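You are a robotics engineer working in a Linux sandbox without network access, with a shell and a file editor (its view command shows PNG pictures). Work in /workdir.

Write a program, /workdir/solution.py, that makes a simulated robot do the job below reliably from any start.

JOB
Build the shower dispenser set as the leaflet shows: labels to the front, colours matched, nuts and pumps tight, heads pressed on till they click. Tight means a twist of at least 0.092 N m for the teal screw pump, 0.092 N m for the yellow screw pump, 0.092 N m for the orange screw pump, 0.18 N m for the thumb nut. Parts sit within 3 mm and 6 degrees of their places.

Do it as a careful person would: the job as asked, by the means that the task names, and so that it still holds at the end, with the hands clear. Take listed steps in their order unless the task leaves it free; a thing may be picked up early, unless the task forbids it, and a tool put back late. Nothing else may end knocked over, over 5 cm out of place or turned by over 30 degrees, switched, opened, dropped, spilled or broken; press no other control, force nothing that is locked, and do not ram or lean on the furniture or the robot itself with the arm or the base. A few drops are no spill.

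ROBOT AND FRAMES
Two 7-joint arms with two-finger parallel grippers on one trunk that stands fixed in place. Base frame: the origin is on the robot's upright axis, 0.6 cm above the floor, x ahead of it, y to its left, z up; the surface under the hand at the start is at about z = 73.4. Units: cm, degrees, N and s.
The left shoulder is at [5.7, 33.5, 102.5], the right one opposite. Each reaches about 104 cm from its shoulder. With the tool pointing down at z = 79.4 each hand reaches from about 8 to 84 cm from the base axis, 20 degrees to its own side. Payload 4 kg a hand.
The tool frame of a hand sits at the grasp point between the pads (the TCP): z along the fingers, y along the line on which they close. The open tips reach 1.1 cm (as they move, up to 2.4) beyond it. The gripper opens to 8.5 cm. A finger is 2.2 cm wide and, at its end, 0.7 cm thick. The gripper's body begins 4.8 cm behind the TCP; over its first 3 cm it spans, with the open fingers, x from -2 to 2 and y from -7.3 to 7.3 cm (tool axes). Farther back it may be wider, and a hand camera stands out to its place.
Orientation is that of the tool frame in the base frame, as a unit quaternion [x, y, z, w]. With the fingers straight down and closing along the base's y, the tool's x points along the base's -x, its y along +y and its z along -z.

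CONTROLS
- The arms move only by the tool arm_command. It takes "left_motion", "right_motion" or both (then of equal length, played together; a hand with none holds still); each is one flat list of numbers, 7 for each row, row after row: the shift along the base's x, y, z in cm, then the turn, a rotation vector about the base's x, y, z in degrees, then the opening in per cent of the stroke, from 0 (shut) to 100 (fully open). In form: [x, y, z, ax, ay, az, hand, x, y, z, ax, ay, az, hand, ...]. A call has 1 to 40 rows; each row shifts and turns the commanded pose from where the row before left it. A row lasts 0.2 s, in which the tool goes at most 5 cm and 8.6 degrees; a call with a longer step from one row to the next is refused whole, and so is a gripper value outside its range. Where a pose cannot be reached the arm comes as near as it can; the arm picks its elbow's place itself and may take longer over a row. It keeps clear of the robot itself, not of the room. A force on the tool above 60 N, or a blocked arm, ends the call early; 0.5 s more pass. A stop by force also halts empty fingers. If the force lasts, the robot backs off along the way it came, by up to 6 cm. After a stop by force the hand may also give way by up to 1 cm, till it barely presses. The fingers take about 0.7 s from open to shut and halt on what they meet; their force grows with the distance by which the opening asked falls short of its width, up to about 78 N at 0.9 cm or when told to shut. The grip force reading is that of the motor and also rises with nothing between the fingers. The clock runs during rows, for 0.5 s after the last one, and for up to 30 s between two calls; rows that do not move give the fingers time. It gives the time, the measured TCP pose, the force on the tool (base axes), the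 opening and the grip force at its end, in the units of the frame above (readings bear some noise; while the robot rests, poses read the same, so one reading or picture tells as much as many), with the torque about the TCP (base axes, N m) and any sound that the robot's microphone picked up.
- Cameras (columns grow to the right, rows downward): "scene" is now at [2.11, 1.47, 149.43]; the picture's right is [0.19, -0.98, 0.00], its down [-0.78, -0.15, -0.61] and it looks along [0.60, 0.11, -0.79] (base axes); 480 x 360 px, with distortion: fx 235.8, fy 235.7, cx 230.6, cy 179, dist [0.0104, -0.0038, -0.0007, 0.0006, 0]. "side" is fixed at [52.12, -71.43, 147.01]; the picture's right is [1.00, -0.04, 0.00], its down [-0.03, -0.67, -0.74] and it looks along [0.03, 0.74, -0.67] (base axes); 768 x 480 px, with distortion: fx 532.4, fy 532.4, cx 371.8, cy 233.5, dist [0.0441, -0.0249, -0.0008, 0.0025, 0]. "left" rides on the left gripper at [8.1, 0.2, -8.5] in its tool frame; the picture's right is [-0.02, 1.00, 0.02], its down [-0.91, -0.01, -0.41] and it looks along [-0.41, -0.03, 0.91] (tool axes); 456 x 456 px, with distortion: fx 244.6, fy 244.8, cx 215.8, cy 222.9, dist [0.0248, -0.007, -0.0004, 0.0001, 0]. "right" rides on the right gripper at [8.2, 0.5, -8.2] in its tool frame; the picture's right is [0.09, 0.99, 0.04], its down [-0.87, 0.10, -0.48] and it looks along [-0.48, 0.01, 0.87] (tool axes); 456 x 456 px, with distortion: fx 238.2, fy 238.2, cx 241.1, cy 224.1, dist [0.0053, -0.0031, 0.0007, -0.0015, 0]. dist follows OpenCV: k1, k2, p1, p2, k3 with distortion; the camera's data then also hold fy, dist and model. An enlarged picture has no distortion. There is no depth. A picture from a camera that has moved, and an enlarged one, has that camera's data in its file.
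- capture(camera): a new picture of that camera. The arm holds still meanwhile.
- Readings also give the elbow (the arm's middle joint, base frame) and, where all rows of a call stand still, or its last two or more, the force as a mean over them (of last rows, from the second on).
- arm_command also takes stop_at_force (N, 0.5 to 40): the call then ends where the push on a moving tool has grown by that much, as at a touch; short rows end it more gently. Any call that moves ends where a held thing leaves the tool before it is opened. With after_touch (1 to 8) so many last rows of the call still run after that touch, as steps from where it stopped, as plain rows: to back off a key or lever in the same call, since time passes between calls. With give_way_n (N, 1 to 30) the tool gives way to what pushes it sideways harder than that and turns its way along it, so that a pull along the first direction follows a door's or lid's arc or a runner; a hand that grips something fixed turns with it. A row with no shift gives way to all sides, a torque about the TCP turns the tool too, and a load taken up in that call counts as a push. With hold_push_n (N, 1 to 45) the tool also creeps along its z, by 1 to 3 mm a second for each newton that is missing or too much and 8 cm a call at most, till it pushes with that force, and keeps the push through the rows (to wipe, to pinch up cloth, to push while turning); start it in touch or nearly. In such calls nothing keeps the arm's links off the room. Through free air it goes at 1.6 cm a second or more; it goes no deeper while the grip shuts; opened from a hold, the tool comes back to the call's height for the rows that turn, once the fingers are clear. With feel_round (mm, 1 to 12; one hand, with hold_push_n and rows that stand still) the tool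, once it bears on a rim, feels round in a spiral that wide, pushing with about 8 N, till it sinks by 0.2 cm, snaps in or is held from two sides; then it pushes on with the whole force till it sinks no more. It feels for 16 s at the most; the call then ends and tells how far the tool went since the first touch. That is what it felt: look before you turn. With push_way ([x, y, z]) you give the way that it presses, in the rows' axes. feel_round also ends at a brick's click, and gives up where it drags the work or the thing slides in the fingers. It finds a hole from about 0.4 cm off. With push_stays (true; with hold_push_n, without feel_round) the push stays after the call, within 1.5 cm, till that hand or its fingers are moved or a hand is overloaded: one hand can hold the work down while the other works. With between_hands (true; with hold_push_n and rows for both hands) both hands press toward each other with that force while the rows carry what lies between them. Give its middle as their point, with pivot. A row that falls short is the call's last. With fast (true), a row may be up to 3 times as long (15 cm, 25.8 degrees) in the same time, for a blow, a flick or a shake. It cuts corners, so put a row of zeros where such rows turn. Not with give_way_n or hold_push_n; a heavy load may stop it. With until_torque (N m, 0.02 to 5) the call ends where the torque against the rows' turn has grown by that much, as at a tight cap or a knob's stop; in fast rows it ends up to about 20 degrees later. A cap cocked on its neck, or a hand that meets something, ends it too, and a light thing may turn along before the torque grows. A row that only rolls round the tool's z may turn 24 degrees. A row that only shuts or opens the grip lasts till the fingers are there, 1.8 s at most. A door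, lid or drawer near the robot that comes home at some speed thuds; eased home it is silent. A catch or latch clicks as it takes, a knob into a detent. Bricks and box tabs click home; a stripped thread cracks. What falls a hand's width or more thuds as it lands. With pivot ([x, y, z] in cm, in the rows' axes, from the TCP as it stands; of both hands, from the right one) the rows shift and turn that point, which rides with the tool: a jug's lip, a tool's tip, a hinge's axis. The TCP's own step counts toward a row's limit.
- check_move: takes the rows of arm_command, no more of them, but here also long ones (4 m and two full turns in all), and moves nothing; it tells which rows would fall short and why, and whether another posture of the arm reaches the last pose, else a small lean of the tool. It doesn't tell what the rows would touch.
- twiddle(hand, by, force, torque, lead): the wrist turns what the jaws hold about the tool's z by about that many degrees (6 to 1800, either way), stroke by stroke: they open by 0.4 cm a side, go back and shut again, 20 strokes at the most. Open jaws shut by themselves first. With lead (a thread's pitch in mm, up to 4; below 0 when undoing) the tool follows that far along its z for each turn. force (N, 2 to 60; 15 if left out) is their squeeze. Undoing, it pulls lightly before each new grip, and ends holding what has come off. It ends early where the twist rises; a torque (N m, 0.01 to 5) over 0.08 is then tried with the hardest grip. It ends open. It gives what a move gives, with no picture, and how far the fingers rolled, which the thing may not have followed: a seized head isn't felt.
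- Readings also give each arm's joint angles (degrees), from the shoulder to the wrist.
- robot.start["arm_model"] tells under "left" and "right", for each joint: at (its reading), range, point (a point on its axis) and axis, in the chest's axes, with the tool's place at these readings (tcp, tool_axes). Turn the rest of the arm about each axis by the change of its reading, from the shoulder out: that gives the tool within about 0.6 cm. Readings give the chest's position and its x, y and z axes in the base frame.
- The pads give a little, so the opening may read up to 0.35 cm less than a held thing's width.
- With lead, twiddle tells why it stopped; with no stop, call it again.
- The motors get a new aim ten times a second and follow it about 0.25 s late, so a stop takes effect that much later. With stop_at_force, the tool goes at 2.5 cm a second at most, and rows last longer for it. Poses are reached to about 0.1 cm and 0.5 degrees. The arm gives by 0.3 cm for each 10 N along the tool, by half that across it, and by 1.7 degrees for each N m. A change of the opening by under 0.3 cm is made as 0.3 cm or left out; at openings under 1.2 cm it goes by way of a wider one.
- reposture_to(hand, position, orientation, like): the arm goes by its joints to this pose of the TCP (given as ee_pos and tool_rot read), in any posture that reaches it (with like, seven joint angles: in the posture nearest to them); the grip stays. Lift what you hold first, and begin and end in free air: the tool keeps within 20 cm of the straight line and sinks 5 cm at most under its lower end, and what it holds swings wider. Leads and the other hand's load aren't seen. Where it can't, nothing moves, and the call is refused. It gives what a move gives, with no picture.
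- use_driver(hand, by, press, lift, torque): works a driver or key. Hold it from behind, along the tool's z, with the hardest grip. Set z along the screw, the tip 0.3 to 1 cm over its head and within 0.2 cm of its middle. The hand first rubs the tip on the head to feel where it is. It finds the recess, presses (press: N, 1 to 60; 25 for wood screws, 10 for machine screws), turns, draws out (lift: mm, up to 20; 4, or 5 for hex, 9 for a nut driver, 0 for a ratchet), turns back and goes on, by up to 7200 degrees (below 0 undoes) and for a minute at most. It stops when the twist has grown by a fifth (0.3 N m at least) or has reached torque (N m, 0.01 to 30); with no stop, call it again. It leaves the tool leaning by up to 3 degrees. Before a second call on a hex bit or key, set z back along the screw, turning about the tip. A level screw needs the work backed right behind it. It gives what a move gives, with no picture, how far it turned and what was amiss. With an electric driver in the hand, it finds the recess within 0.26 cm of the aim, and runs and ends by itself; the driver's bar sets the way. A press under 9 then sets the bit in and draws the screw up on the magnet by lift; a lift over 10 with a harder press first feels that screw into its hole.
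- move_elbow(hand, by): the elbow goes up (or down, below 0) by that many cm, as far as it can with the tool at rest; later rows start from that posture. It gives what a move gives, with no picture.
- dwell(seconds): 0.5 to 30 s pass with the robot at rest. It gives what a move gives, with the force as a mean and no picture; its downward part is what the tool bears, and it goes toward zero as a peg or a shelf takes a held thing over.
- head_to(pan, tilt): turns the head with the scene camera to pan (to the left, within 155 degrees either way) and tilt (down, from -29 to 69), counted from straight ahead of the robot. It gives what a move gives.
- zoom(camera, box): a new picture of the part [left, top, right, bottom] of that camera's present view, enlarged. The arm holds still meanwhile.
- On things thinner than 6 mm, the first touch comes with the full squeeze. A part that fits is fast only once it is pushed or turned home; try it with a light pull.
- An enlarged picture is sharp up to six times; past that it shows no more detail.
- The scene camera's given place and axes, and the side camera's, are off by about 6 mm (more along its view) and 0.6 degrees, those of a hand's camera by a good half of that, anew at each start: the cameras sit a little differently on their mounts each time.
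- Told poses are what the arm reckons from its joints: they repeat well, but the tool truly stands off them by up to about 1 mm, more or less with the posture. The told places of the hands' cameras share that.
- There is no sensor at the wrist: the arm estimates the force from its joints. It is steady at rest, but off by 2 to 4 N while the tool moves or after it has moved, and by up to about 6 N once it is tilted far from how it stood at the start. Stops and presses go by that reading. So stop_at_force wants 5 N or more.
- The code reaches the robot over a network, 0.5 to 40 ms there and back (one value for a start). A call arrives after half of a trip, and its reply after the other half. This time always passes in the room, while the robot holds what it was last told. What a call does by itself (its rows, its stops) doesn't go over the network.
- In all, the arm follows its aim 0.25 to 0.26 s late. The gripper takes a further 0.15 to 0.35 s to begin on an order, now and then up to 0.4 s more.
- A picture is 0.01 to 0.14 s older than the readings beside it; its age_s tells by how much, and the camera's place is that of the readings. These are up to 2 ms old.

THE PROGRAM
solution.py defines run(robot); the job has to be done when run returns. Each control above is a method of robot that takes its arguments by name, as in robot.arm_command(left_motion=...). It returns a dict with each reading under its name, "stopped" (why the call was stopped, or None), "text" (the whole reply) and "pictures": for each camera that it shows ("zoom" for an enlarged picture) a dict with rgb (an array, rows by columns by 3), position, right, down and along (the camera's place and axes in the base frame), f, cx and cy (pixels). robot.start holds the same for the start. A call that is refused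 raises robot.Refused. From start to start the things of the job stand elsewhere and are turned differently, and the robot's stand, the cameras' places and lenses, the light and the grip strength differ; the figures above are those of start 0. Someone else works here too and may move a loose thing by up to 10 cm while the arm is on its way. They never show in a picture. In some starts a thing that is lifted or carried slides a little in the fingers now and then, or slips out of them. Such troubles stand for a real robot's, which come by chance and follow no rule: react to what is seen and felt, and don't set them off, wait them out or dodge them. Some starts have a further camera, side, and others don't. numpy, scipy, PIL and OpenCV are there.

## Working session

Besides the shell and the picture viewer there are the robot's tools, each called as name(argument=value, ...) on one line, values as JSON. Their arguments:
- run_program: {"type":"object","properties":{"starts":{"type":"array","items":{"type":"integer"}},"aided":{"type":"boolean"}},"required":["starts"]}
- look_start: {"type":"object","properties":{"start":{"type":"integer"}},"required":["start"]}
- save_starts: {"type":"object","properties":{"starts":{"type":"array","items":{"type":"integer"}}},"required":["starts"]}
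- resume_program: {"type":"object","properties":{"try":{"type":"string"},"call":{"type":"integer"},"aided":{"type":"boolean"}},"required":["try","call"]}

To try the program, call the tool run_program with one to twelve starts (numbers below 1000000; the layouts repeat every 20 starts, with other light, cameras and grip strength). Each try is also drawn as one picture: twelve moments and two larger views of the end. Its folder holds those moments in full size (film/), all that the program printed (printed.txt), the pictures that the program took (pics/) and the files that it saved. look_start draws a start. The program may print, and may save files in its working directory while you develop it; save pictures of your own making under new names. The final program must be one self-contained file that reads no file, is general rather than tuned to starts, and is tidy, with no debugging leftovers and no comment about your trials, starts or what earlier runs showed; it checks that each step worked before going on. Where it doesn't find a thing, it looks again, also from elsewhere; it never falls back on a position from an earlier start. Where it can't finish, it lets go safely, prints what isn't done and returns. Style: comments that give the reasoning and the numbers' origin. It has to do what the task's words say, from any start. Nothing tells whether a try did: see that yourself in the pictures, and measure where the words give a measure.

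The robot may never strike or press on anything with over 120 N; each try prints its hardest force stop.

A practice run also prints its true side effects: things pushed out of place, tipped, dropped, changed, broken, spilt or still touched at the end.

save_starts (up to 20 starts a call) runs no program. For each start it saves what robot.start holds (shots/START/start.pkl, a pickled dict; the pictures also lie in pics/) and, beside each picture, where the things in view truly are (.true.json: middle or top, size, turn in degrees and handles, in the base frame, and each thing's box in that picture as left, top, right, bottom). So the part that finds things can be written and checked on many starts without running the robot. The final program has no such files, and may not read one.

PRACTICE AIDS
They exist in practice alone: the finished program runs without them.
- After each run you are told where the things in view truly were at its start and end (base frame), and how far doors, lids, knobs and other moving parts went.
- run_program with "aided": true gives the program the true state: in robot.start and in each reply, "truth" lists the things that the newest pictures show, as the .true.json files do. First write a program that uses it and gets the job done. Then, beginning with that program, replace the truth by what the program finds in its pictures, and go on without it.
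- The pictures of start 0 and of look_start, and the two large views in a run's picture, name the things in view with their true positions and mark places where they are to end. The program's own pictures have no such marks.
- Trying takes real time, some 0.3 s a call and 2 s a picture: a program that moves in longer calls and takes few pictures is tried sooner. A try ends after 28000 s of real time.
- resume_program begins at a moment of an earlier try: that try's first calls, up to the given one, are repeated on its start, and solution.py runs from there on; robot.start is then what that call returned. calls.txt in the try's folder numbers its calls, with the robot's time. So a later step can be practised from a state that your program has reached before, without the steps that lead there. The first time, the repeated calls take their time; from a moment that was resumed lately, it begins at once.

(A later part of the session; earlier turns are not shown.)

```bash
cd /workdir && ls && ls src && wc -l src/*.py && cat src/g_look.py
```

```text
cols.pkl
dev
ed.py
env.py
final_048.py
final_050.py
final_059.py
fits.py
hl
lg
lg2
lowers.py
mk
mont.py
pics
pn.py
replay.py
replay2.py
runs
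sb
sc.py
sf.py
shots
solution.py
src
src_048
src_050
src_059
src_before_palm
src_before_press
start0
t10.py
t11.py
t12.py
t13.py
t14.py
t15.py
t16.py
t17.py
t18.py
t19.py
t2.py
t20.py
t21.py
t22.py
t23.py
t24.py
t25.py
t26.py
t27.py
t28.py
t29.py
t3.py
t30.py
t31.py
t32.py
t33.py
t34.py
t35.py
t36.py
t37.py
t38.py
t39.py
t4.py
t40.py
t41.py
t42.py
t43.py
t44.py
t45.py
t46.py
t47.py
t48.py
t49.py
t5.py
t50.py
t51.py
t52.py
t53.py
t6.py
t7.py
t8.py
t9.py
tt.py
a_core.py
b_arm.py
c_edges.py
d_shapes.py
e_find.py
f_plan.py
g_look.py
h_job.py
   158 src/a_core.py
   316 src/b_arm.py
   399 src/c_edges.py
   248 src/d_shapes.py
   124 src/e_find.py
   456 src/f_plan.py
   434 src/g_look.py
   508 src/h_job.py
  2643 total


# ---------------------------------------------------------------- looking about

COLOURS = ("teal", "yellow", "orange")
AREA = ((20, 105), (-55, 80))       # in x and y: all of the table ahead that an arm can come near
LONG = (DISH, GRID, BAR)            # mostly parallel lines, which other things have too: false fits score higher


def sliding(kind, pose, shift, degrees, sink=0.0):
    """The doubt about a thing at rest: it can only have slid and turned, but the bar may lie askew on its rest."""
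    askew, turns = kind is BAR, bool(kind.period or upset(pose))
    return [shift, shift, max(sink, 0.3 * askew), 3 * askew, 3 * askew, degrees * turns, 0]


def oddness(kind, pose):
    """What to take off the score of a fit in this pose.

    A flat part's plain underside fits the outline of an upright one too, so it has to fit clearly better.
    A pump cannot stand on its stem.
    """
    if kind.lies is FLIPS:
        return 0.04 * upset(pose)
    return float(kind is PUMP and upset(pose) == 2)


def plainest(kind, pose):
    """Of the poses in which the thing looks the same, the one that is nearest to one of its lies."""
    if kind in (NUT, BAR) and pose.tilt > 90:
        pose = pose @ Pose(R=turn((180, 0, 0)))
    spins = range(0, 360 if upset(pose) == 1 else 1, kind.period or 1)
    return max((pose @ upright((0, 0, 0), spin) for spin in spins), key=lambda spun: spun.R[2, 1])


class Lookout:
    """Moves the cameras about and keeps the bench up to date."""

    def __init__(self, robot):
        self.link = Link(robot)
        self.arms = [Arm(self.link, side) for side in ("left", "right")]

        def coloured(name, kind):
            return [Thing(f"{colour} {name}", kind, colour) for colour in COLOURS]

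        # Big things come first: what they explain in a picture can't be mistaken for a small thing.
        things = [Thing("leaflet", LEAFLET, "white"), Thing("carton", CARTON, "purple"), *coloured("flask", FLASK),
                  Thing("rack", RACK, "wood"), *coloured("pump", PUMP), Thing("bamboo grid", GRID, "wood"),
                  Thing("drip dish", DISH, "white"), Thing("lock bar", BAR, "grey"), *coloured("head", HEAD),
                  Thing("first thumb nut", NUT, "brass"), Thing("second thumb nut", NUT, "brass"),
                  Thing("rest", REST, "wood")]
        self.things = {thing.name: thing for thing in things}
        self.bench = Bench(self.arms, things)
        self.doubtful = set()       # things that need a close look before they are touched
        self.order = None           # the colours from left to right
        self.pad_views = {}
        self.pans = [10, -5, 25]    # of the head: the next is taken when the stand is not seen at the first

    def cruise(self, arm, pose):
        """Go to the pose by a free way; gently, with a load."""
        if arm.load is None and arm.wound_up:
            arm.unwind(self.bench.table + 37)       # it may sink by 5 cm, and the leaflet is 28 cm high
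        arm.move(*self.bench.route(arm, pose), step=ROW_CM if arm.load is None else 2.0)

    def park(self, arm):
        if norm(arm.pose.p - arm.rest.p) > 2:
            self.cruise(arm, arm.rest)

    def park_both(self):
        try:
            for arm in self.arms:
                self.park(arm)
        except Setback:     # the second may be in the way of the first
            for arm in reversed(self.arms):
                self.park(arm)

    def travel(self, arm, pose):
        """Go to the pose with the other arm out of the way."""
        self.park(self.bench.other(arm))
        self.cruise(arm, pose)

    def calibrate(self, arm):
        """Find where the hand's camera really sits, from how it sees the finger pads."""
        arm.grip(STROKE)
        # The pads are dark: they stand out best over the table, but something dark may lie behind them.
        for pose in (arm.pose, arm.rest, tool_pose((45, 40 * arm.sign, 104), 90 * arm.sign)):
            if norm(pose.p - arm.pose.p) > 1:
                self.travel(arm, pose)
            width = arm.width
            round_pad = lattice((-1.7, 1.7), (-0.7, 1.3), (-4.3, 0.5)) + [0, width / 2, tip_reach(width)]
            views = [arm.photo(arm.pose(round_pad * [1, side, 1])) for side in (-1, 1)]
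            views = [view.within(view.tool) for view in views]
            pads, share = align(Body(pads_shape(width), Pose()), views, [0.8] * 6 + [0])
            if share > 0.65:
                self.pad_views[arm] = views
                return arm.correct_camera(pads.pose.inv(), views)
        raise Setback(f"the {arm.side} camera does not see its fingers")

    def view_of(self, arm, body, points=None):
        """A picture of the hand's camera, with all that may hide the body in it."""
        view = arm.photo(points)
        view.screens = [*self.bench.bodies(body), Body(hand_shape(view.width), view.tool)]
        if arm.load is not None and body is not arm.load:
            view.screens.append(arm.load.at(view.tool @ arm.load.pose))
        return view

    def tell_colours(self, views):
        """Work out the paints of views from one camera, against the table as they show it."""
        x, y, width, depth = cv2.boundingRect(self.bench.top)
        spots = lattice(range(x, x + width), range(y, y + depth), [self.bench.table])
        spots = spots[self.bench.inside_top(spots) > -3]
        if sum(view.shows(spots).sum() for view in views) < 20:
            across = range(8, min(views[0].rgb.shape[:2]), 16)
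            spots = views[0].on_level(list(itertools.product(across, across)), self.bench.table)
        table_rgb = median_colour(views, spots)
        for view in views:
            view.paints = Paints(view.rgb, table_rgb)

    def viewpoints(self, point, offsets, arms=None):
        """Pairs of an arm and a clear tool pose from which its camera sees the point, so many cm to the side."""
        height = self.bench.table + HEADROOM + TIPS
        for offset, arm, yaw in itertools.product(offsets, arms or self.arms, range(0, 360, 20)):
            pose = tool_pose(point + (arm.mount.p[0] - offset) * heading(yaw), yaw).at_height(height)
            if arm.can_reach(pose) and self.bench.clearance([pose], STROKE)[0] > 3:
                yield arm, pose

    def go_round(self, point, offsets, side, arms=None, body=None):
        """Take a hand's camera to three viewpoints far apart, one of them near `side`; yields the arm at each.

        If a body is given, nothing else is to hide it from there.
        """
        options = list(self.viewpoints(point, offsets, arms)) or list(self.viewpoints(point, (22, 28), arms))
        if not options:
            raise Setback("neither arm can come near enough to look")
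        if body is not None:
            core = body(body.shape.core)
            seen = [self.bench.in_sight(core, pose(arm.mount.p), body).mean() for arm, pose in options]
            options = [option for option, share in zip(options, seen) if share >= 0.8 * max(seen)]
        arm = max(self.arms, key=lambda arm: sum(other is arm for other, _ in options))
        poses = [pose for other, pose in options if other is arm]
        eyes = np.array([pose(arm.mount.p) for pose in poses])
        chosen = [np.argmin(norm(eyes - side))]
        for _ in range(2):
            chosen.append(np.argmax(np.min([norm(eyes - eyes[k]) for k in chosen], 0)))
        for k in sorted(chosen, key=lambda k: arm.roll(poses[k]), reverse=bool(arm.roll_now > 180)):
            self.travel(arm, poses[k])
            if arm.opening < STROKE:
                arm.grip(STROKE)
            yield arm

    def overview(self):
        """The whole table from the head, put together from six enlarged pictures."""
        self.park_both()
        self.link.call("head_to", pan=self.pans[0], tilt=52)
        size = np.array(self.link.robot.start["pictures"]["scene"]["rgb"].shape[1::-1]) - 1.0
        pictures = [enlarge(self.link, "scene", size * (x, y), 0.17 * size)
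                    for y in (0.335, 0.665) for x in (0.171, 0.5, 0.829)]
        view = mosaic([View(picture, told_pose(picture)) for picture in pictures])
        mostly_bare = lattice(range(45, 80, 2), range(-25, 50, 2), [self.bench.table])
        view.paints = Paints(view.rgb, median_colour([view], mostly_bare))
        return view

    def locate(self, thing, body, span, views, doubt, area=AREA, perch=0.0):
        """Fits of the body, with their scores, at the few places where it is likeliest to be.

        The overview has many more false places than the close views have; in it, more are tried while none fits well.
        """
        feet = functools.partial(self.bench.feet, area, perch, but=thing.body)
        (few, most), fits = (15, 45) if len(views) == 1 else (5, 5), []
        for pose in likeliest(level_guesses(body, span, thing.paint, views, feet), most, thing.kind.period):
            fits.append(rated(body.at(pose), views, doubt, thing.paint))
            if len(fits) >= few and best_of(fits)[1] > 0.5:
                break
        return fits

    def locate_lying(self, thing, views, fallen, area=AREA):
        """The same for a loose thing, either as it is laid out or in all the ways in which it may have fallen."""
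        kind, fits = thing.kind, []
        size = 1.0 if kind is CARTON else self.bench.stand.size
        for lie in ((0, 0, 0),) * (kind is not PUMP or not fallen) + kind.lies * fallen:
            body = Body(kind.shape, Pose(R=turn(lie)), size)
            doubt = sliding(kind, body.pose, 1.3, 12, 0.2 * (len(views) > 1))
            fits += self.locate(thing, body, 360 if upset(body.pose) == 1 else kind.period, views, doubt,
                                area, None if fallen and kind is not CARTON else size * kind.perch)
        return [(body, score - oddness(kind, body.pose)) for body, score in fits]

    def measure_stand(self):
        """Fit the stand from close by with both hands' cameras, and those to it. Returns the views.

        That also gives the table's height and the size of the whole set.
        """
        stand = self.bench.stand
        by_arm = {arm: [self.view_of(arm, stand, stand.around(1.5)) for offsets in ((17, 12), (2, 6))
                        for _ in self.go_round(stand.pose.p, offsets, stand([0, -20, 30]), [arm])]
                  for arm in self.arms if any(self.viewpoints(stand.pose.p, [6], [arm]))}
        views = sum(by_arm.values(), [])
        # The head's camera is 0.6 cm and 0.6 degrees off, and the table's height up to 1 cm.
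        stand, share = align(stand, views, [1.8, 1.8, 1.3, 0, 0, 4, 0.06]) if views else (stand, 0)
        if share < 0.3:
            raise Setback("the stand is not where the head's camera saw it")
        self.bench.stand, corrections = adjust_cameras(stand, [(self.pad_views[arm], by_arm[arm]) for arm in by_arm])
        self.bench.table = self.bench.stand.pose.p[2]
        for arm, correction in zip(by_arm, corrections):
            arm.correct_camera(correction, self.pad_views[arm] + by_arm[arm])
        return views

    def refit_stand(self, views):
        stand, share = align(self.bench.stand, views, [1.8, 1.8, 0, 0, 0, 10, 0])
        if share < 0.3:
            raise Setback("the stand has moved")
        self.bench.stand = stand

    def survey(self):
        """Find the stand and every loose thing, or see that they are still where they were."""
        bench, leaflet, view = self.bench, self.things["leaflet"], self.overview()
        first = self.order is None
        if first:
            # The leaflet's board rises at 59 degrees and faces the robot, give or take 60 degrees.
            # It has to be known before the hands go near: nothing else stands as high as they travel.
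            board = Body(LEAFLET.shape, upright(bench.table * UP, -150) @ Pose(R=turn((59, 0, 0))), 1.07)
            leaflet.body, _ = best_of(self.locate(leaflet, board, 120, [view], [3, 3, 0, 0, 0, 8, 0.09]))
            bench.stand = Body(STAND.shape, Pose(bench.table * UP), 1.02)
        doubt = [1.5, 1.5, 0, 0, 0, 8, 0.08]
        stand, score = rated(bench.stand, [view], doubt, "black")
        if first or score < 0.35:
            elsewhere = self.locate(Thing("stand", STAND, "black"), bench.stand, 360, [view], doubt)
            stand, score = best_of([(stand, score), *elsewhere])
        if score < 0.2 or leaflet.body is None:
            self.pans.append(self.pans.pop(0))
            raise Setback("the stand or the leaflet is not in sight")
        if first:
            bench.stand = stand
            close_views = self.measure_stand()
        else:
            bench.stand = bench.stand.at(stand.pose)
            self.refit_stand([self.view_of(arm, bench.stand, bench.stand.around(1.5))
                              for arm in self.go_round(stand.pose.p, (17, 10, 2), np.zeros(3))])
        # The stand is now known well enough to correct the place of the head's camera by it.
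        seen, _ = align(bench.stand, [view], [2.5, 2.5, 1.5, 0, 0, 2, 0])
        view.pose = bench.stand.pose @ seen.pose.inv() @ view.pose
        leaflet.body, _ = align(leaflet.body.put_on(bench.table), [view], [3, 3, 0, 0, 0, 3, 0.04])
        self.take_stock(view, [thing for thing in bench.things if thing.kind not in (LEAFLET, REST)], first)
        if first:
            if bar := self.things["lock bar"].body:
                rest = Body(REST.shape, upright(bar.pose.p, bar.pose.yaw).at_height(bench.table))
                rest, _ = rated(rest, [view.behind(bench.bodies())], [1, 1, 0, 0, 0, 32, 0.07], "wood")
                self.things["rest"].body = rest
            laid_out = [body for body in bench.bodies(self.things["carton"].body) if body is not leaflet.body]
            bench.top = cv2.convexHull(np.vstack([body.corners[:, :2] for body in laid_out]).astype(np.float32))
            self.read_order(view.behind(bench.bodies(leaflet.body)), close_views)

    def take_stock(self, view, things, first):
        """Keep the things that the view shows where they were, and search it for the others."""
        contested = {}      # fits that stand only if the search finds no better one
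        for thing in things:
            if thing.body is not None:
                body, score = rated(thing.body, [view.behind(self.bench.bodies(thing.body))],
                                    sliding(thing.kind, thing.body.pose, 0.7, 4), thing.paint)
                if thing in self.doubtful and thing.kind in LONG and 0.4 < score < 0.6:
                    contested[thing] = [(body, score)]
                thing.body = body if score > 0.4 and thing not in contested else None
        for thing in things:
            if thing.body is None:
                views, least = [view.behind(self.bench.bodies())], 0.2 if thing in self.doubtful else 0.3
                body, score = best_of(contested.get(thing, []) + self.locate_lying(thing, views, False))
                if not first or score < 0.5 or thing.kind is CARTON:
                    self.doubtful.add(thing)
                    body, score = best_of([(body, score + 0.05), *self.locate_lying(thing, views, True)])
                thing.body = body if score > least else None

    def read_order(self, overview, stand_views):
        """The colours' order, from the leaflet's view from above, its fourth step, and the pockets' strips."""
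        stand = self.bench.stand
        self.tell_colours(stand_views)
        # Where the board shows each flask in those two drawings, and where each pocket has its strip.
        printed = [[(6.15 + 3.35 * k, 5.8, 0), (13.2 + 1.47 * k, 21.9 - 0.3 * k, 0)] for k in range(3)]
        strips = [stand(lattice(x + np.linspace(-2, 2, 9), [ROW_Y - 2.65], [2.9])) for x in (-PITCH, 0, PITCH)]

        def evidence(k, colour):
            return (painted(overview, colour, self.things["leaflet"].body(printed[k])).sum()
                    + max(painted(view.behind([stand]), colour, strips[k]).mean() for view in stand_views))

        self.order = max(itertools.permutations(COLOURS), key=lambda order: sum(map(evidence, range(3), order)))

    def refit_neighbours(self, part, views, place):
        """See exactly where the things near a place are: the fingers may have to pass close by them."""
        for thing in self.bench.things:
            if thing is not part and thing.body is not None and thing.body.distance(place[None])[0] < 8:
                own = [view.behind([screen for screen in view.screens if screen is not thing.body]) for view in views]
                body, score = rated(thing.body, own, sliding(thing.kind, thing.body.pose, 0.8, 3), thing.paint)
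                if score > 0.2:
                    thing.body.pose = body.pose

    def recognise(self, part, views, region, seat):
        """The part's body as it lies in these views of a region, in any way and on any thing, and its score."""
        bench, kind = self.bench, part.kind
        area, seated = list(zip(region.min(0)[:2], region.max(0)[:2])), Body(kind.shape, seat, bench.stand.size)
        fits = self.locate_lying(part, views, True, area)
        if kind.perch:
            fits += self.locate_lying(part, views, False, area)
        # In case it doesn't lie flat, it is also tried in any turn, where its paint is.
        axes = [*(np.arange(low, high, 0.5) for low, high in area), bench.table + np.arange(0.5, 16, 0.5)]
        cells = np.stack(np.meshgrid(*axes), -1)
        free = bench.room(cells.reshape(-1, 3), part.body).reshape(cells.shape[:3]) > 0.6
        middles = painted_spots(part.paint, views, cells, free)
        if fits and all(norm(best_of(fits)[0].middle - middle) > 1 for middle in middles):
            middles.append(best_of(fits)[0].middle)
        loose = [rated(seated.at(pose), views, [1, 1, 1, 15, 15, 15, 0], part.paint) for middle in middles
                 for pose in likeliest(tumbled_guesses(seated, kind.lies, part.paint, views, middle), 5, kind.period)]
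        loose += [rated(body, views, [0.3, 0.3, 0.5, 20, 20, 20, 0], part.paint)      # it may lean on something
                  for body, _ in (best_of(fits), best_of(loose)) if body is not None]
        if loose and kind in (DISH, GRID, FLASK, BAR):      # these have much the same outline either way up: try both
            body, height = best_of(fits + loose)[0], max(high[2] for _, high in kind.shape.boxes)
            for _ in range(4):
                body = shaken(body.at(body.pose @ Pose(body.size * height * UP, turn((0, 180, 0)))), views)
                loose.append(scored(body, views, part.paint))
        # A free fit always finds a few more edges than one that has to lie flat.
        fits += [(body, score - 0.06 - oddness(kind, body.pose)) for body, score in loose]
        if all(low < at < high for at, (low, high) in zip(seat.p, area)):
            fits.append(rated(seated, views, [0.4, 0.4, 1, 6, 6, 6, 0], part.paint))

        def rests(body):
            """Whether it lies on something, rather than in it or in the air."""
            edges = body.shape.samples
            gaps = np.minimum(bench.room(body(edges[:, :3]), part.body), body(edges[:, :3])[:, 2] - bench.table)
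            # The models of the rack and of the seats have no holes.
            sunk = gaps.min() < -0.5 and kind is not PUMP and norm(body.pose.p - seat.p) > 2
            return not sunk and (gaps - abs(edges[:, 9])).min() < 0.5 + kind.perch

        return best_of(fit for fit in fits if rests(fit[0]))

    def inspect(self, part, region, seat):
        """Look at a region from three sides. Returns the part's body there, or None, and its score."""
        place = np.r_[region.mean(0)[:2], self.bench.table]
        if not any(self.viewpoints(place, [22])):
            return None, 0.0
        views = [self.view_of(arm, part.body, region)
                 for arm in self.go_round(place, (16, 11, 6), np.zeros(3), body=part.body)]
        self.tell_colours(views)
        self.refit_neighbours(part, views, region.mean(0))
        body, score = self.recognise(part, views, region, seat)
        if score <= 0.2:
            return None, 0.0
        return body.at(plainest(part.kind, body.pose)).put_on(max(body.foot, self.bench.table)), score

    def find(self, part, last_seen, seat):
        """Make sure how the part lies: look where it is believed to be, where it was last, then all over the table.

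        A hand's camera takes in a square of 26 cm at a time; what it finds there is confirmed in enlarged pictures.
        """
        def leads():
            yield part.body
            if norm((last_seen - seat.p)[:2]) < 4:      # a seat may be too high up to show in a look at the table
                yield Body(part.kind.shape, seat, self.bench.stand.size)
            for spot in (last_seen, *spots[np.argsort(norm(spots - last_seen))]):
                yield self.inspect(part, spot + lattice((-13, 13), (-13, 13), [0]), seat)[0]

        x, y, width, depth = cv2.boundingRect(self.bench.top)
        spots = lattice(range(x + 6, x + width + 6, 22), range(y, y + depth + 11, 22), [self.bench.table])
        last_seen, sightings = np.r_[last_seen[:2], self.bench.table], []
        for lead in leads():
            if lead is not None:
                part.body = lead
                sightings.append(self.inspect(part, lead.around(3), seat))
            part.body, (body, score) = None, best_of(sightings)
            # A weak fit counts only once the rest of the table has shown nothing better.
            if score > (0.45 if part.kind in LONG else 0.33):
                break
        if score < 0.28:
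            raise Setback("it is nowhere to be seen")
        part.body = body
        self.doubtful.discard(part)

    def faces_shown(self, flask, eye, shows):
        """For the front of a flask and the faces on from it: points on a label's upper half, points just above it,
        and how well they show.
        """
        for k in range(4):
            face = flask.at(flask.pose @ upright((0, 0, 0), 90 * k))
            on, above = (face(lattice(np.linspace(-1.1, 1.1, 5), [-2.21], heights))
                         for heights in (np.linspace(5.6, 7.2, 5), (7.9, 8.2)))
            facing = face.pose.R[:, 1] @ unit(on.mean(0) - eye)
            on, above = on[shows(on)], above[shows(above)]
            # The gloss hides the colour at flat angles.
            yield on, above, facing * (facing > 0.22 and len(on) >= 10 and len(above) >= 3)

    def label_votes(self, part, view):
        """For each face of a flask: above 0 if the view shows the white label on it, below 0 if the flask's colour."""
        self.tell_colours([view])

        def paleness(on, above):
            there, own = (view.paints.tint(view.project(points)) for points in (on, above))
            # A bare face has over 0.8 of the tint that it has higher up, a label under 0.6.
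            return np.clip((0.7 * own - there) @ own / 0.015, -1, 1)

        return np.array([facing and facing * paleness(on, above)
                         for on, above, facing in self.faces_shown(part.body, view.pose.p, view.shows)])

    def read_label(self, part):
        """Look round a flask till its label's face is known, and make that its front. Returns whether that worked."""
        votes, options = np.zeros(4), list(self.viewpoints(part.body.pose.p, (12, 19, 26)))

        def gain(option):
            """How well a viewpoint shows the faces that are still in question; a near one is a little better."""
            arm, pose = option
            eye = pose(arm.mount.p)
            faces = self.faces_shown(part.body, eye, lambda points: self.bench.in_sight(points, eye, part.body))
            shown = np.minimum([facing for _, _, facing in faces], 0.4)
            return shown @ (votes > -0.15) * (1 - norm(pose.p - arm.pose.p) / 600)

        for _ in range(4):
            if not options or gain(best := max(options, key=gain)) == 0:
                break
            options.remove(best)
            arm, pose = best
            self.travel(arm, pose)
            arm.grip(STROKE)
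            votes += self.label_votes(part, self.look(arm, part, 1.5, 10))
            # Either the label is seen, or three bare faces are.
            if votes.max() > 0.15 or (np.sort(votes)[2] < -0.15 and votes.max() >= 0):
                part.body = part.body.at(part.body.pose @ upright((0, 0, 0), 90 * votes.argmax()))
                return True
        return False

    def look(self, arm, part, shift, degrees, sink=0.0):
        """See that the part is about where it was, and where exactly."""
        region = part.body.around(shift)
        if part.kind is PUMP and not upset(part.body.pose):
            region[:, 2] = np.maximum(region[:, 2], part.body.pose.p[2])      # its tube is out of sight
        view = self.view_of(arm, part.body, region)
        body, share = align(part.body, [view], sliding(part.kind, part.body.pose, shift, degrees, sink))
        part.body = body if share > 0.38 else None
        if part.body is None:
            raise Setback("it is no longer where it was")
        return view
```

```bash
cd /workdir && cat src/c_edges.py && cat env.py && cat pn.py && cat mk
```

```text
# ---------------------------------------------------------------- edge models

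class Shape:
    """A thing in its own frame: points on its edges, and solids that hide what lies behind them."""

    def __init__(self, core=None, halo=None):
        self.core, self.halo = core, halo       # points that show the thing's own colour, and points that must not
        self.samples = np.zeros((0, 11))        # place, direction, outward way, rounding, weight
        self.boxes, self.drums = [], []

    def _add(self, places, ways, weight, rounding=0.0, outward=(0, 0, 0)):
        count = len(places)
        for side in {rounding, -rounding}:
            columns = [places, np.broadcast_to(ways, (count, 3)), np.broadcast_to(outward, (count, 3)),
                       np.full((count, 1), side), np.full((count, 1), weight)]
            self.samples = np.vstack([self.samples, np.hstack(columns)])

    def line(self, a, b, count, weight=1.0, rounding=0.0, outward=(0, 0, 0)):
        """A straight edge. With a rounding, a to b is the axis of a rod whose outline is meant."""
        a, b = np.array(a, float), np.array(b, float)
        places = a + np.outer((np.arange(count) + 0.7) / (count + 0.4), b - a)
        self._add(places, unit(b - a), weight, rounding, unit(np.array(outward, float)))

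    def frame(self, half_x, half_y, z, counts, at=(0, 0), weight=1.0, rounding=0.0, facing=1):
        """Four level edges; rounded ones belong to the top (facing 1) or the foot (-1) of a block."""
        half_x, half_y, z = half_x - rounding, half_y - rounding, z - facing * rounding
        x, y = at
        for s in (-1, 1):
            self.line((x - half_x, y + s * half_y, z), (x + half_x, y + s * half_y, z), counts[0],
                      weight, rounding, (0, s, facing))
            self.line((x + s * half_x, y - half_y, z), (x + s * half_x, y + half_y, z), counts[1],
                      weight, rounding, (s, 0, facing))

    def ring(self, radius, z, count, at=(0, 0), weight=1.0):
        angles = 2 * np.pi * np.arange(count) / count
        spokes = np.stack([np.cos(angles), np.sin(angles), 0 * angles], 1)
        self._add(spokes * radius + [*at, z], np.cross(UP, spokes), weight)

    def box(self, half_x, half_y, foot, top, at=(0, 0)):
        self.boxes.append(np.array([[at[0] - half_x, at[1] - half_y, foot], [at[0] + half_x, at[1] + half_y, top]]))

    def drum(self, radius, foot, top, count, at=(0, 0), weight=1.0):
        """An upright cylinder: a solid, and its two flanks as edges."""
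        self.drums.append((np.array(at, float), radius, foot, top))
        self.line((*at, foot), (*at, top), count, weight, radius)

    def holding(self, other, place):
        """This shape with another one added at a place."""
        shape = Shape(self.core, self.halo)
        shape.samples = np.vstack([self.samples, other.samples + np.pad(place, (0, 8))])
        shape.boxes = self.boxes + [box + place for box in other.boxes]
        shape.drums = self.drums + [(at + place[:2], radius, foot + place[2], top + place[2])
                                    for at, radius, foot, top in other.drums]
        return shape

    def hides(self, points, eye, swell=-0.03):
        """Which points have one of the solids, grown by `swell`, between them and the eye."""
        ray = eye - points
        ray[np.abs(ray) < 1e-9] = 1e-9
        hidden = np.zeros(len(points), bool)

        def crosses(low, high):
            a, b = (low - swell - points) / ray, (high + swell - points) / ray
            return np.maximum(np.minimum(a, b).max(1), 0) < np.minimum(np.maximum(a, b).min(1), 1)

        if not (self.boxes or self.drums) or not crosses(*self.corners[[0, -1]]).any():
            return hidden
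        for low, high in self.boxes:
            hidden |= crosses(low, high)
        for at, radius, foot, top in self.drums:
            off, flat = points[:, :2] - at, (ray[:, :2] ** 2).sum(1)
            nearest = -(off * ray[:, :2]).sum(1) / flat
            half = np.sqrt(np.maximum(nearest ** 2 - ((off ** 2).sum(1) - (radius + swell) ** 2) / flat, 0))
            a, b = (foot - swell - points[:, 2]) / ray[:, 2], (top + swell - points[:, 2]) / ray[:, 2]
            enter = np.maximum(np.maximum(nearest - half, np.minimum(a, b)), 0)
            hidden |= enter < np.minimum(np.minimum(nearest + half, np.maximum(a, b)), 1)
        return hidden

    def distance(self, points):
        """From each point to the nearest solid, below 0 inside one."""
        if len(points) > 3000:      # many are taken in halves, to spare memory
            return np.concatenate([self.distance(half) for half in np.array_split(points, 2)])
        beyond = [np.maximum(low - points, points - high) for low, high in self.boxes]
        beyond += [np.stack([norm(points[:, :2] - at) - radius, foot - points[:, 2], points[:, 2] - top], 1)
                   for at, radius, foot, top in self.drums]
        beyond = np.array(beyond)
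        return (norm(np.maximum(beyond, 0)) + np.minimum(beyond.max(2), 0)).min(0)

    def corners(self):
        """The corners of the box round all solids."""
        ends = np.vstack(self.boxes + [[[*(at - radius), foot], [*(at + radius), top]]
                                       for at, radius, foot, top in self.drums])
        return np.array(list(itertools.product(*zip(ends.min(0), ends.max(0)))))

    def outline(self, eye):
        """Places, directions and weights of the edges as seen from the eye; hidden ones weigh nothing."""
        places, ways, outward = self.samples[:, 0:3], self.samples[:, 3:6], self.samples[:, 6:9]
        rounding, weights = self.samples[:, 9:10], self.samples[:, 10]
        offset = rounding * unit(np.cross(ways, eye - places))
        outermost = (offset * outward).sum(1) >= 0.7 * norm(offset) * norm(outward)
        places = places + offset
        return places, ways, weights * (outermost & ~self.hides(places, eye))


class Body:
    """A shape at a pose and a size."""

    def __init__(self, shape, pose, size=1.0):
        self.shape, self.pose, self.size = shape, pose, size

    def __call__(self, points):
        return self.pose(np.asarray(points, float) * self.size)

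    def local(self, points):
        return self.pose.inv()(points) / self.size

    def at(self, pose):
        return Body(self.shape, pose, self.size)

    @property
    def corners(self):
        return self(self.shape.corners)

    def distance(self, points):
        return self.shape.distance(self.local(points)) * self.size

    @property
    def middle(self):
        return self(self.shape.core.mean(0))

    @property
    def foot(self):
        """The height of its lowest point."""
        edges = self.shape.samples
        level = norm((edges[:, 3:6] @ self.pose.R.T)[:, :2])
        return (self(edges[:, :3])[:, 2] - self.size * abs(edges[:, 9]) * level).min()

    def around(self, margin):
        """Points that enclose it with this much to spare."""
        return np.vstack([self.corners + margin * way for way in np.vstack([np.eye(3), -np.eye(3)])])

    def put_on(self, z):
        return self.at(self.pose.raised(z - self.foot))

    def hides(self, points, eye, swell):
        return self.shape.hides(self.local(points), self.local(eye), swell)

    def trace(self, view):
        """The edges in a view: places, pixels, normals in the picture and weights (0 where hidden)."""
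        places, ways, weights = self.shape.outline(self.local(view.pose.p))
        places = self(places)
        pixels = view.project(places)
        along = unit(view.project(places + 0.01 * ways @ self.pose.R.T) - pixels)
        weights[weights > 0] *= view.shows(places[weights > 0])
        return places, pixels, along[:, ::-1] * [1, -1], weights


def sample(image, pixels):
    """Values of an image at an array of pixel places, 0 outside it."""
    count = pixels.size // 2
    rows = np.zeros((count // 1024 + 1, 1024, 2), np.float32)       # remap wants a map of modest sides
    rows.reshape(-1, 2)[:count] = pixels.reshape(-1, 2)
    values = cv2.remap(image, rows, None, cv2.INTER_LINEAR)
    return values.reshape(-1, *image.shape[2:])[:count].reshape(pixels.shape[:-1] + image.shape[2:])


class Edges:
    """The edges in a picture. Their maps take far more memory than it does, so only the latest few are kept."""

    def __init__(self, rgb):
        self.rgb = rgb

    @functools.lru_cache(3)
    def gradients(self):
        """The colours' gradients along x and y, and the level below which they are only grain."""
        smooth = cv2.GaussianBlur(np.float32(self.rgb), (0, 0), 0.8)
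        dx, dy = (cv2.Sobel(smooth, cv2.CV_32F, *order, scale=1 / 8) for order in ((1, 0), (0, 1)))
        return dx, dy, 1.0 + 1.5 * float(np.median(norm(dx[::4, ::4])))

    def nearest(self, pixels, normals, reach):
        """Along each normal: the way to the likeliest edge within reach, and its clearness (0 to 1)."""
        steps = np.arange(-np.ceil(reach) - 1, np.ceil(reach) + 2)
        along = normals[:, ::-1] * [1, -1]
        spots = (pixels[:, None, None] + steps[:, None, None] * normals[:, None, None]
                 + np.array([-2.0, 0, 2.0])[:, None] * along[:, None, None])
        *gradients, grain = self.gradients()
        dx, dy = (sample(gradient, spots).mean(2) for gradient in gradients)
        across = norm(dx * normals[:, None, :1] + dy * normals[:, None, 1:])
        askew = norm(dx * along[:, None, :1] + dy * along[:, None, 1:])[:, 1:-1]
        before, peak, after = across[:, :-2], across[:, 1:-1], across[:, 2:]
        # An edge is a peak of the gradient well above the grain, and runs the same way as the model's.
        clear = peak ** 2 / (peak ** 2 + (1.5 * grain) ** 2) * ((peak >= before) & (peak > after))
        # A sharpened picture rings beside strong edges, so much weaker neighbours count for less.
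        clear *= (askew < 0.5 * peak) * np.minimum(1, 3 * peak / (peak.max(1, keepdims=True) + 1e-6))
        best = np.argmax(clear * np.exp(-(steps[1:-1] / reach) ** 2), 1)
        rows = np.arange(len(best))
        a, b, c = before[rows, best], peak[rows, best], after[rows, best]       # a parabola's top, between the pixels
        return steps[best + 1] + np.clip((c - a) / np.maximum(2 * (2 * b - a - c), 1e-6), -1, 1), clear[rows, best]

    @functools.lru_cache(3)
    def ridges(self):
        """Thin edges as vectors at twice their angle, so that the two sides of a line don't cancel."""
        dx, dy, grain = self.gradients()
        dot = functools.partial(np.einsum, "...c,...c")
        doubled = np.dstack([dot(dx, dx) - dot(dy, dy), 2 * dot(dx, dy)])
        power, angle = cv2.cartToPolar(*cv2.split(doubled))
        normal = np.dstack(cv2.polarToCart(None, angle / 2))
        here = np.dstack(np.indices(power.shape, np.int16)[::-1])
        ridge = (power >= sample(power, here + normal)) & (power > sample(power, here - normal))
        return doubled * (ridge / (power + (2 * grain) ** 2))[..., None]

    @functools.lru_cache(32)
    def spread(self, blur, step):
        """The ridges spread by `blur` pixels and at most 1 long: in thousandths, at every so many pixels."""
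        spread = cv2.GaussianBlur(self.ridges(), (0, 0), blur)[::step, ::step]
        return np.int16(np.rint(spread * (1000 / np.maximum(norm(spread), 0.4 / blur))[..., None]))

    def field(self, pixels, blur):
        """The spread ridges at these places. Blurs come in steps of a quarter, so that a map serves many times."""
        blur = 1.25 ** round(np.log(max(blur, 1.0)) / np.log(1.25))
        step = int(blur / 2) + 1
        return sample(self.spread(blur, step), pixels / step) * np.float32(0.001)


# ---------------------------------------------------------------- fitting a body to pictures
#
# A "doubt" lists how far off a first guess may be: shifts along x, y, z (cm), turns about
# x, y, z (degrees) and the size (a fraction). A zero keeps that figure as it is.
#
# A fit is judged by the share of the model's edges that are found. Gloss and shade wash some out, so a true fit
# has 0.4 to 0.9; a false one gets up to about 0.3 by chance. The limits used below come from that.

def best_of(fits):
    """Of pairs of a body and its score, the best."""
    return max(fits, key=lambda fit: fit[1], default=(None, 0.0))


def changed(body, change, pivot):
    return Body(body.shape, body.pose.turned(change[3:6], pivot).moved(change[:3]), body.size * (1 + change[6]))


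def pixels_per_cm(view, places):
    return view.f / max(float(np.median((places - view.pose.p) @ view.pose.R[:, 2])), 1.0)


def match(body, view, changes, pivot, blur, paint=None, most=160):
    """How well the body, changed in each of these ways, lies on edges (and on its own colour)."""
    places, _, normals, weights = body.trace(view)
    chosen = np.flatnonzero(weights)
    if len(chosen) < 8:
        return np.zeros(len(changes))
    chosen = chosen[np.linspace(0, len(chosen) - 1, min(most, len(chosen))).astype(int)]
    places, weights, (x, y) = places[chosen], weights[chosen] / weights[chosen].sum(), normals[chosen].T

    def scores(batch):
        turns = Rotation.from_rotvec(batch[:, 3:6], degrees=True).as_matrix().transpose(0, 2, 1)
        origins = (body.pose.p - pivot) @ turns + pivot + batch[:, :3]

        def spots(points):
            return view.project((points - body.pose.p) @ (turns * (1 + batch[:, 6, None, None])) + origins[:, None])

        field = view.edges.field(spots(places), blur * pixels_per_cm(view, places))
        score = np.maximum(field[..., 0] * (x * x - y * y) + field[..., 1] * 2 * x * y, 0) @ weights
        if paint:
            score = (score + sample(view.paints[paint], spots(body(body.shape.core))).mean(1)) / 2
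            if body.shape.halo is not None:
                score -= sample(view.paints[paint], spots(body(body.shape.halo))).mean(1) / 2
        return score

    return np.concatenate([scores(changes[first:first + 300]) for first in range(0, len(changes), 300)])


def search(body, views, doubt, pivot, paint, count=1200):
    """The best few poses within the doubt: random tries, narrowed round the best as the blur shrinks."""
    radius = np.percentile(norm(body(body.shape.samples[:, :3]) - pivot), 80)
    lever = np.array([1, 1, 1, *[np.radians(radius)] * 3, radius])      # cm that a unit of each change moves an edge
    # The first blur is about as wide as the gaps between the tries, the last little more than a pixel.
    finest = 1.2 / max(pixels_per_cm(view, body.pose.p[None]) for view in views)
    blur = max((doubt * lever).max() / 7, finest)
    random = np.random.default_rng(0)
    changes = np.vstack([np.zeros(7), random.uniform(-1, 1, (2 * count, 7)) * doubt])
    for _ in range(2 + int(np.log(blur / finest) / np.log(1.6) + 0.99)):
        scores = sum(match(body, view, changes, pivot, max(blur, finest), paint) for view in views)
        best = []
        for change in changes[np.argsort(-scores)[:300]]:
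            if len(best) < 12 and all(norm((change - other) * lever) > blur for other in best):
                best.append(change)
        steps = random.normal(size=(count, 7)) * np.minimum(doubt / 2, blur / lever)
        steps *= random.uniform(0.3, 1.3, (count, 1))
        changes = np.clip(np.vstack([best, np.resize(best, (count, 7)) + steps]), -1.3 * doubt, 1.3 * doubt)
        blur = max(blur / 1.6, 0.7 * finest)
    distinct = [change for change in best if norm((change - best[0]) * lever) > 2.5 * finest]
    return best[:1] + distinct[:2]


def misfits(body, view, reach):
    """Compare the body's edges with the nearest ones in the view. For each visible edge point, returns its place,
    its misfit, what a shift of the point along x, y and z does to that, its weight and the clearness of its edge.
    """
    places, pixels, normals, weights = body.trace(view)
    places, pixels, normals, weights = (a[weights > 0] for a in (places, pixels, normals, weights))
    if len(places) < 8:
        return np.zeros((0, 3)), np.zeros(0), np.zeros((0, 3)), np.zeros(0), np.zeros(0)
    miss, clear = view.edges.nearest(pixels, normals, reach)
    slant = -((pixels - view.centre) * normals).sum(1, keepdims=True)
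    pull = np.hstack([view.f * normals, slant]) @ view.pose.R.T / ((places - view.pose.p) @ view.pose.R[:, 2:])
    # One unit of misfit: a pixel, or the 0.02 cm to which models and arm poses are good.
    unit_miss = max(1.0, 0.02 * pixels_per_cm(view, places))
    return places, miss / unit_miss, pull / unit_miss, weights, clear


def effects(places, pull, pivot, origin):
    """What each of the seven figures of a change does to the misfits."""
    growing = (pull * (places - origin)).sum(1, keepdims=True)
    return np.hstack([pull, np.radians(np.cross(places - pivot, pull)), growing])


def robust_step(rows, misses, trust, reach, doubt, change):
    """The change, improved by least squares that ignore far misses, and the weight left to each miss."""
    free, step = doubt > 0, np.zeros(len(doubt))
    prior, used = 1 / doubt[free] ** 2, rows[:, free]
    for _ in range(6):
        weights = trust / (1 + ((misses - rows @ step) / (0.6 * reach)) ** 2) ** 2
        step[free] = np.linalg.solve(used.T @ (used * weights[:, None]) + np.diag(prior),
                                     used.T @ (weights * misses) - prior * change[free])
    return change + step, weights


def polish(body, views, doubt, pivot, change):
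    """Pull the body onto the nearest edges. Returns it and the share of its edges found."""
    for reach in (4, 3, 2, 2):      # pixels
        now = changed(body, change, pivot)
        places, misses, pull, weights, clear = map(np.concatenate, zip(*(misfits(now, view, reach) for view in views)))
        if not len(places):
            return body, 0.0
        rows = effects(places, pull, pivot + change[:3], now.pose.p)
        change, found = robust_step(rows, misses, weights * clear, reach, doubt, change)
    return changed(body, change, pivot), float(found.sum() / weights.sum())


def align(body, views, doubt, pivot=None, paint=None):
    """Fit a body to the views. Returns it with the share of its edges that were found."""
    doubt = np.array(doubt, float)
    pivot = body.pose.p if pivot is None else np.asarray(pivot, float)
    return best_of(polish(body, views, doubt, pivot, change) for change in search(body, views, doubt, pivot, paint))


def shaken(body, views):
    """A fit may lock onto the wrong ones of several parallel edges, a wall's thickness apart.

    Nudge it about by that much, and keep whatever finds more edges.
    """
    random, best = np.random.default_rng(0), (body, 0.0)
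    half = np.ptp(body.shape.corners, axis=0) / 2
    degrees_per_cm = np.degrees(1 / np.sqrt(half @ half - half ** 2))       # of a corner's way, about each of its axes
    for k in range(150):
        body = best[0]
        shift, swing = random.normal(0, 0.35 * bool(k), (2, 3)) * (random.random((2, 3)) < 0.5)
        change = np.r_[body.pose.R @ shift, body.pose.R @ (swing * degrees_per_cm), 0]
        best = best_of([best, polish(body, views, np.array([1, 1, 1, 20, 20, 20, 0]), body.middle, change)])
    return best[0]


def adjust_cameras(body, cameras):
    """Fit a body on the table and the hand cameras' mounts together.

    Each camera comes as its views of its own pads and of the body. The pads fix its place, but its aim only
    to 0.3 degrees; views of one body from all round fix the aim. Returns the body, and each camera's
    correction in its tool frame.
    """
    # The unknowns: a change of the body, one of each camera, and the arm's own error at each view.
    doubt = np.r_[[1, 1, 1, 0, 0, 2, 0.03], ([0.5] * 6 + [0]) * len(cameras),
                  [0.03] * 3 * sum(len(views) for _, views in cameras)]
    change = np.zeros(len(doubt))

    def correction(k):
        return Pose(change[7 * k:7 * k + 3], turn(change[7 * k + 3:7 * k + 6]))

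    for reach in (5, 4, 3, 2, 2, 2):
        now, terms, column = changed(body, change[:7], body.pose.p), [], 7 + 7 * len(cameras)
        for k, (pad_views, views) in enumerate(cameras, 1):
            for view in pad_views + views:
                of_body, seen = view in views, copy.copy(view)
                seen.pose = view.tool @ correction(k) @ view.tool.inv() @ view.pose
                if of_body:
                    seen.pose = seen.pose.moved(change[column:column + 3])
                subject = now if of_body else Body(pads_shape(view.width), view.tool)
                places, misses, pull, weights, clear = misfits(subject, seen, reach)
                rows = np.zeros((len(places), len(change)))
                rows[:, 7 * k:7 * k + 7] = -effects(view.tool.inv()(places), pull @ view.tool.R, 0, 0)
                if of_body:
                    rows[:, :7], rows[:, column:column + 3] = effects(places, pull, now.pose.p, now.pose.p), -pull
                    column += 3
                terms.append((rows, misses, weights * clear * (1 if of_body else 0.3)))
        change, _ = robust_step(*map(np.concatenate, zip(*terms)), reach, doubt, change)
    return changed(body, change[:7], body.pose.p), [correction(k + 1) for k in range(len(cameras))]
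import glob,sys
for _f in sorted(glob.glob('/workdir/src/*.py'))+['/workdir/dev/common.py']:
    exec(compile(open(_f).read(),_f,'exec'))
def sheet(ims,out='pics/m.png',cols=4,size=None,labels=None):
    ims=[cv2.resize(i,(size,int(size*i.shape[0]/i.shape[1])),interpolation=cv2.INTER_AREA if size<i.shape[1] else cv2.INTER_CUBIC) if size else i for i in ims]
    w=max(i.shape[1] for i in ims);h=max(i.shape[0] for i in ims)
    W=np.zeros((h*((len(ims)+cols-1)//cols),w*min(cols,len(ims)),3),np.uint8)
    for k,i in enumerate(ims):
        i=np.ascontiguousarray(i).copy(); cv2.putText(i,str(labels[k] if labels else k),(3,14),0,0.5,(255,0,0),1)
        W[k//cols*h:k//cols*h+i.shape[0],k%cols*w:k%cols*w+i.shape[1]]=i
    cv2.imwrite(out,W[...,::-1])
def gam(i,g=0.6): return (255*(i/255.)**g).astype(np.uint8)
np.set_printoptions(precision=3,suppress=True,linewidth=170)
import json,os
def pic(path):
    d=json.load(open(path.replace('.png','.json'))); d['rgb']=cv2.imread(path)[...,::-1].copy(); return d
def over_from(folder,first):
    ps=[pic(f'{folder}/pics/{k:03d}_zoom.png') for k in range(first,first+6)]
    v=mosaic([View(p,told_pose(p)) for p in ps])
    v.paints=Paints(v.rgb, median_colour([v], lattice(range(45, 80, 2), range(-25, 50, 2), [74.0])))
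    return v
def draw(v,*bs,k=None):
    k=k or (2 if v.rgb.shape[1]<700 else 1)
    im=cv2.resize((255*(v.rgb/255.)**0.75).astype(np.uint8),None,fx=k,fy=k,interpolation=cv2.INTER_CUBIC)
    for b in bs:
        if b is None: continue
        _,pix,_,w=b.trace(v)
        for p in pix[w>0]: cv2.circle(im,tuple(int(x) for x in np.round(((p+.5)*k-.5)*16)),10*k,(255,0,0),-1,cv2.LINE_AA,4)
    return im
class Fake:
    class Refused(Exception): pass
    def __init__(self): self.start={}
_CALLS=[0]
_s=open('/workdir/dev/log.py').read(); exec(_s[_s.index('def restore('):_s.index('def quiet')])
def load_insp(run,n):
    path=f'/workdir/runs/{run}/insp{n:03d}.pkl'; vs,name,region,st=pickle.load(open(path,'rb'))
    job=restore(Fake(),path,st); part=job.things[name]; views=[loadv(d) for d in vs]
    for v in views: v.screens=[*job.bench.bodies(part.body),Body(hand_shape(v.width),v.tool)]
    job.tell_colours(views)
    return job,part,views,region,job.seat_pose(Pose(dict(job.steps())[name]))
def pp(p): return '%s yaw %.0f tilt %.0f'%(p.p.round(2),p.yaw,p.tilt)
# picture numbers of the zoom calls in a range of calls
import sys,glob,json
def picmap(d):
    calls=[l.split() for l in open(d+'/calls.txt')]
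    z=[int(c[0]) for c in calls if c[3]=='zoom']
    fs=sorted(glob.glob(d+'/pics/*zoom.png'),key=lambda f:int(f.split('/')[-1].split('_')[0]))
    return dict(zip(z,fs)),len(z),len(fs)
if __name__=='__main__':
    from env import *
    d='runs/'+sys.argv[1]; m,a,b=picmap(d); print(a,b)
    sel=[c for c in m if int(sys.argv[2])<=c<=int(sys.argv[3]) and json.load(open(m[c][:-3]+'json'))['position'][2]<140]
    print([(c,m[c].split('/')[-1][:-9]) for c in sel])
    sheet([pic(m[c])['rgb'] for c in sel],cols=6,size=260,labels=sel)
#!/bin/sh
cd /workdir; if [ -z "$1" ]; then cat src/*.py > solution.py; else cat src/*.py dev/common.py dev/aid.py dev/log.py dev/$1.py > solution.py; fi; python -c "import solution"
```

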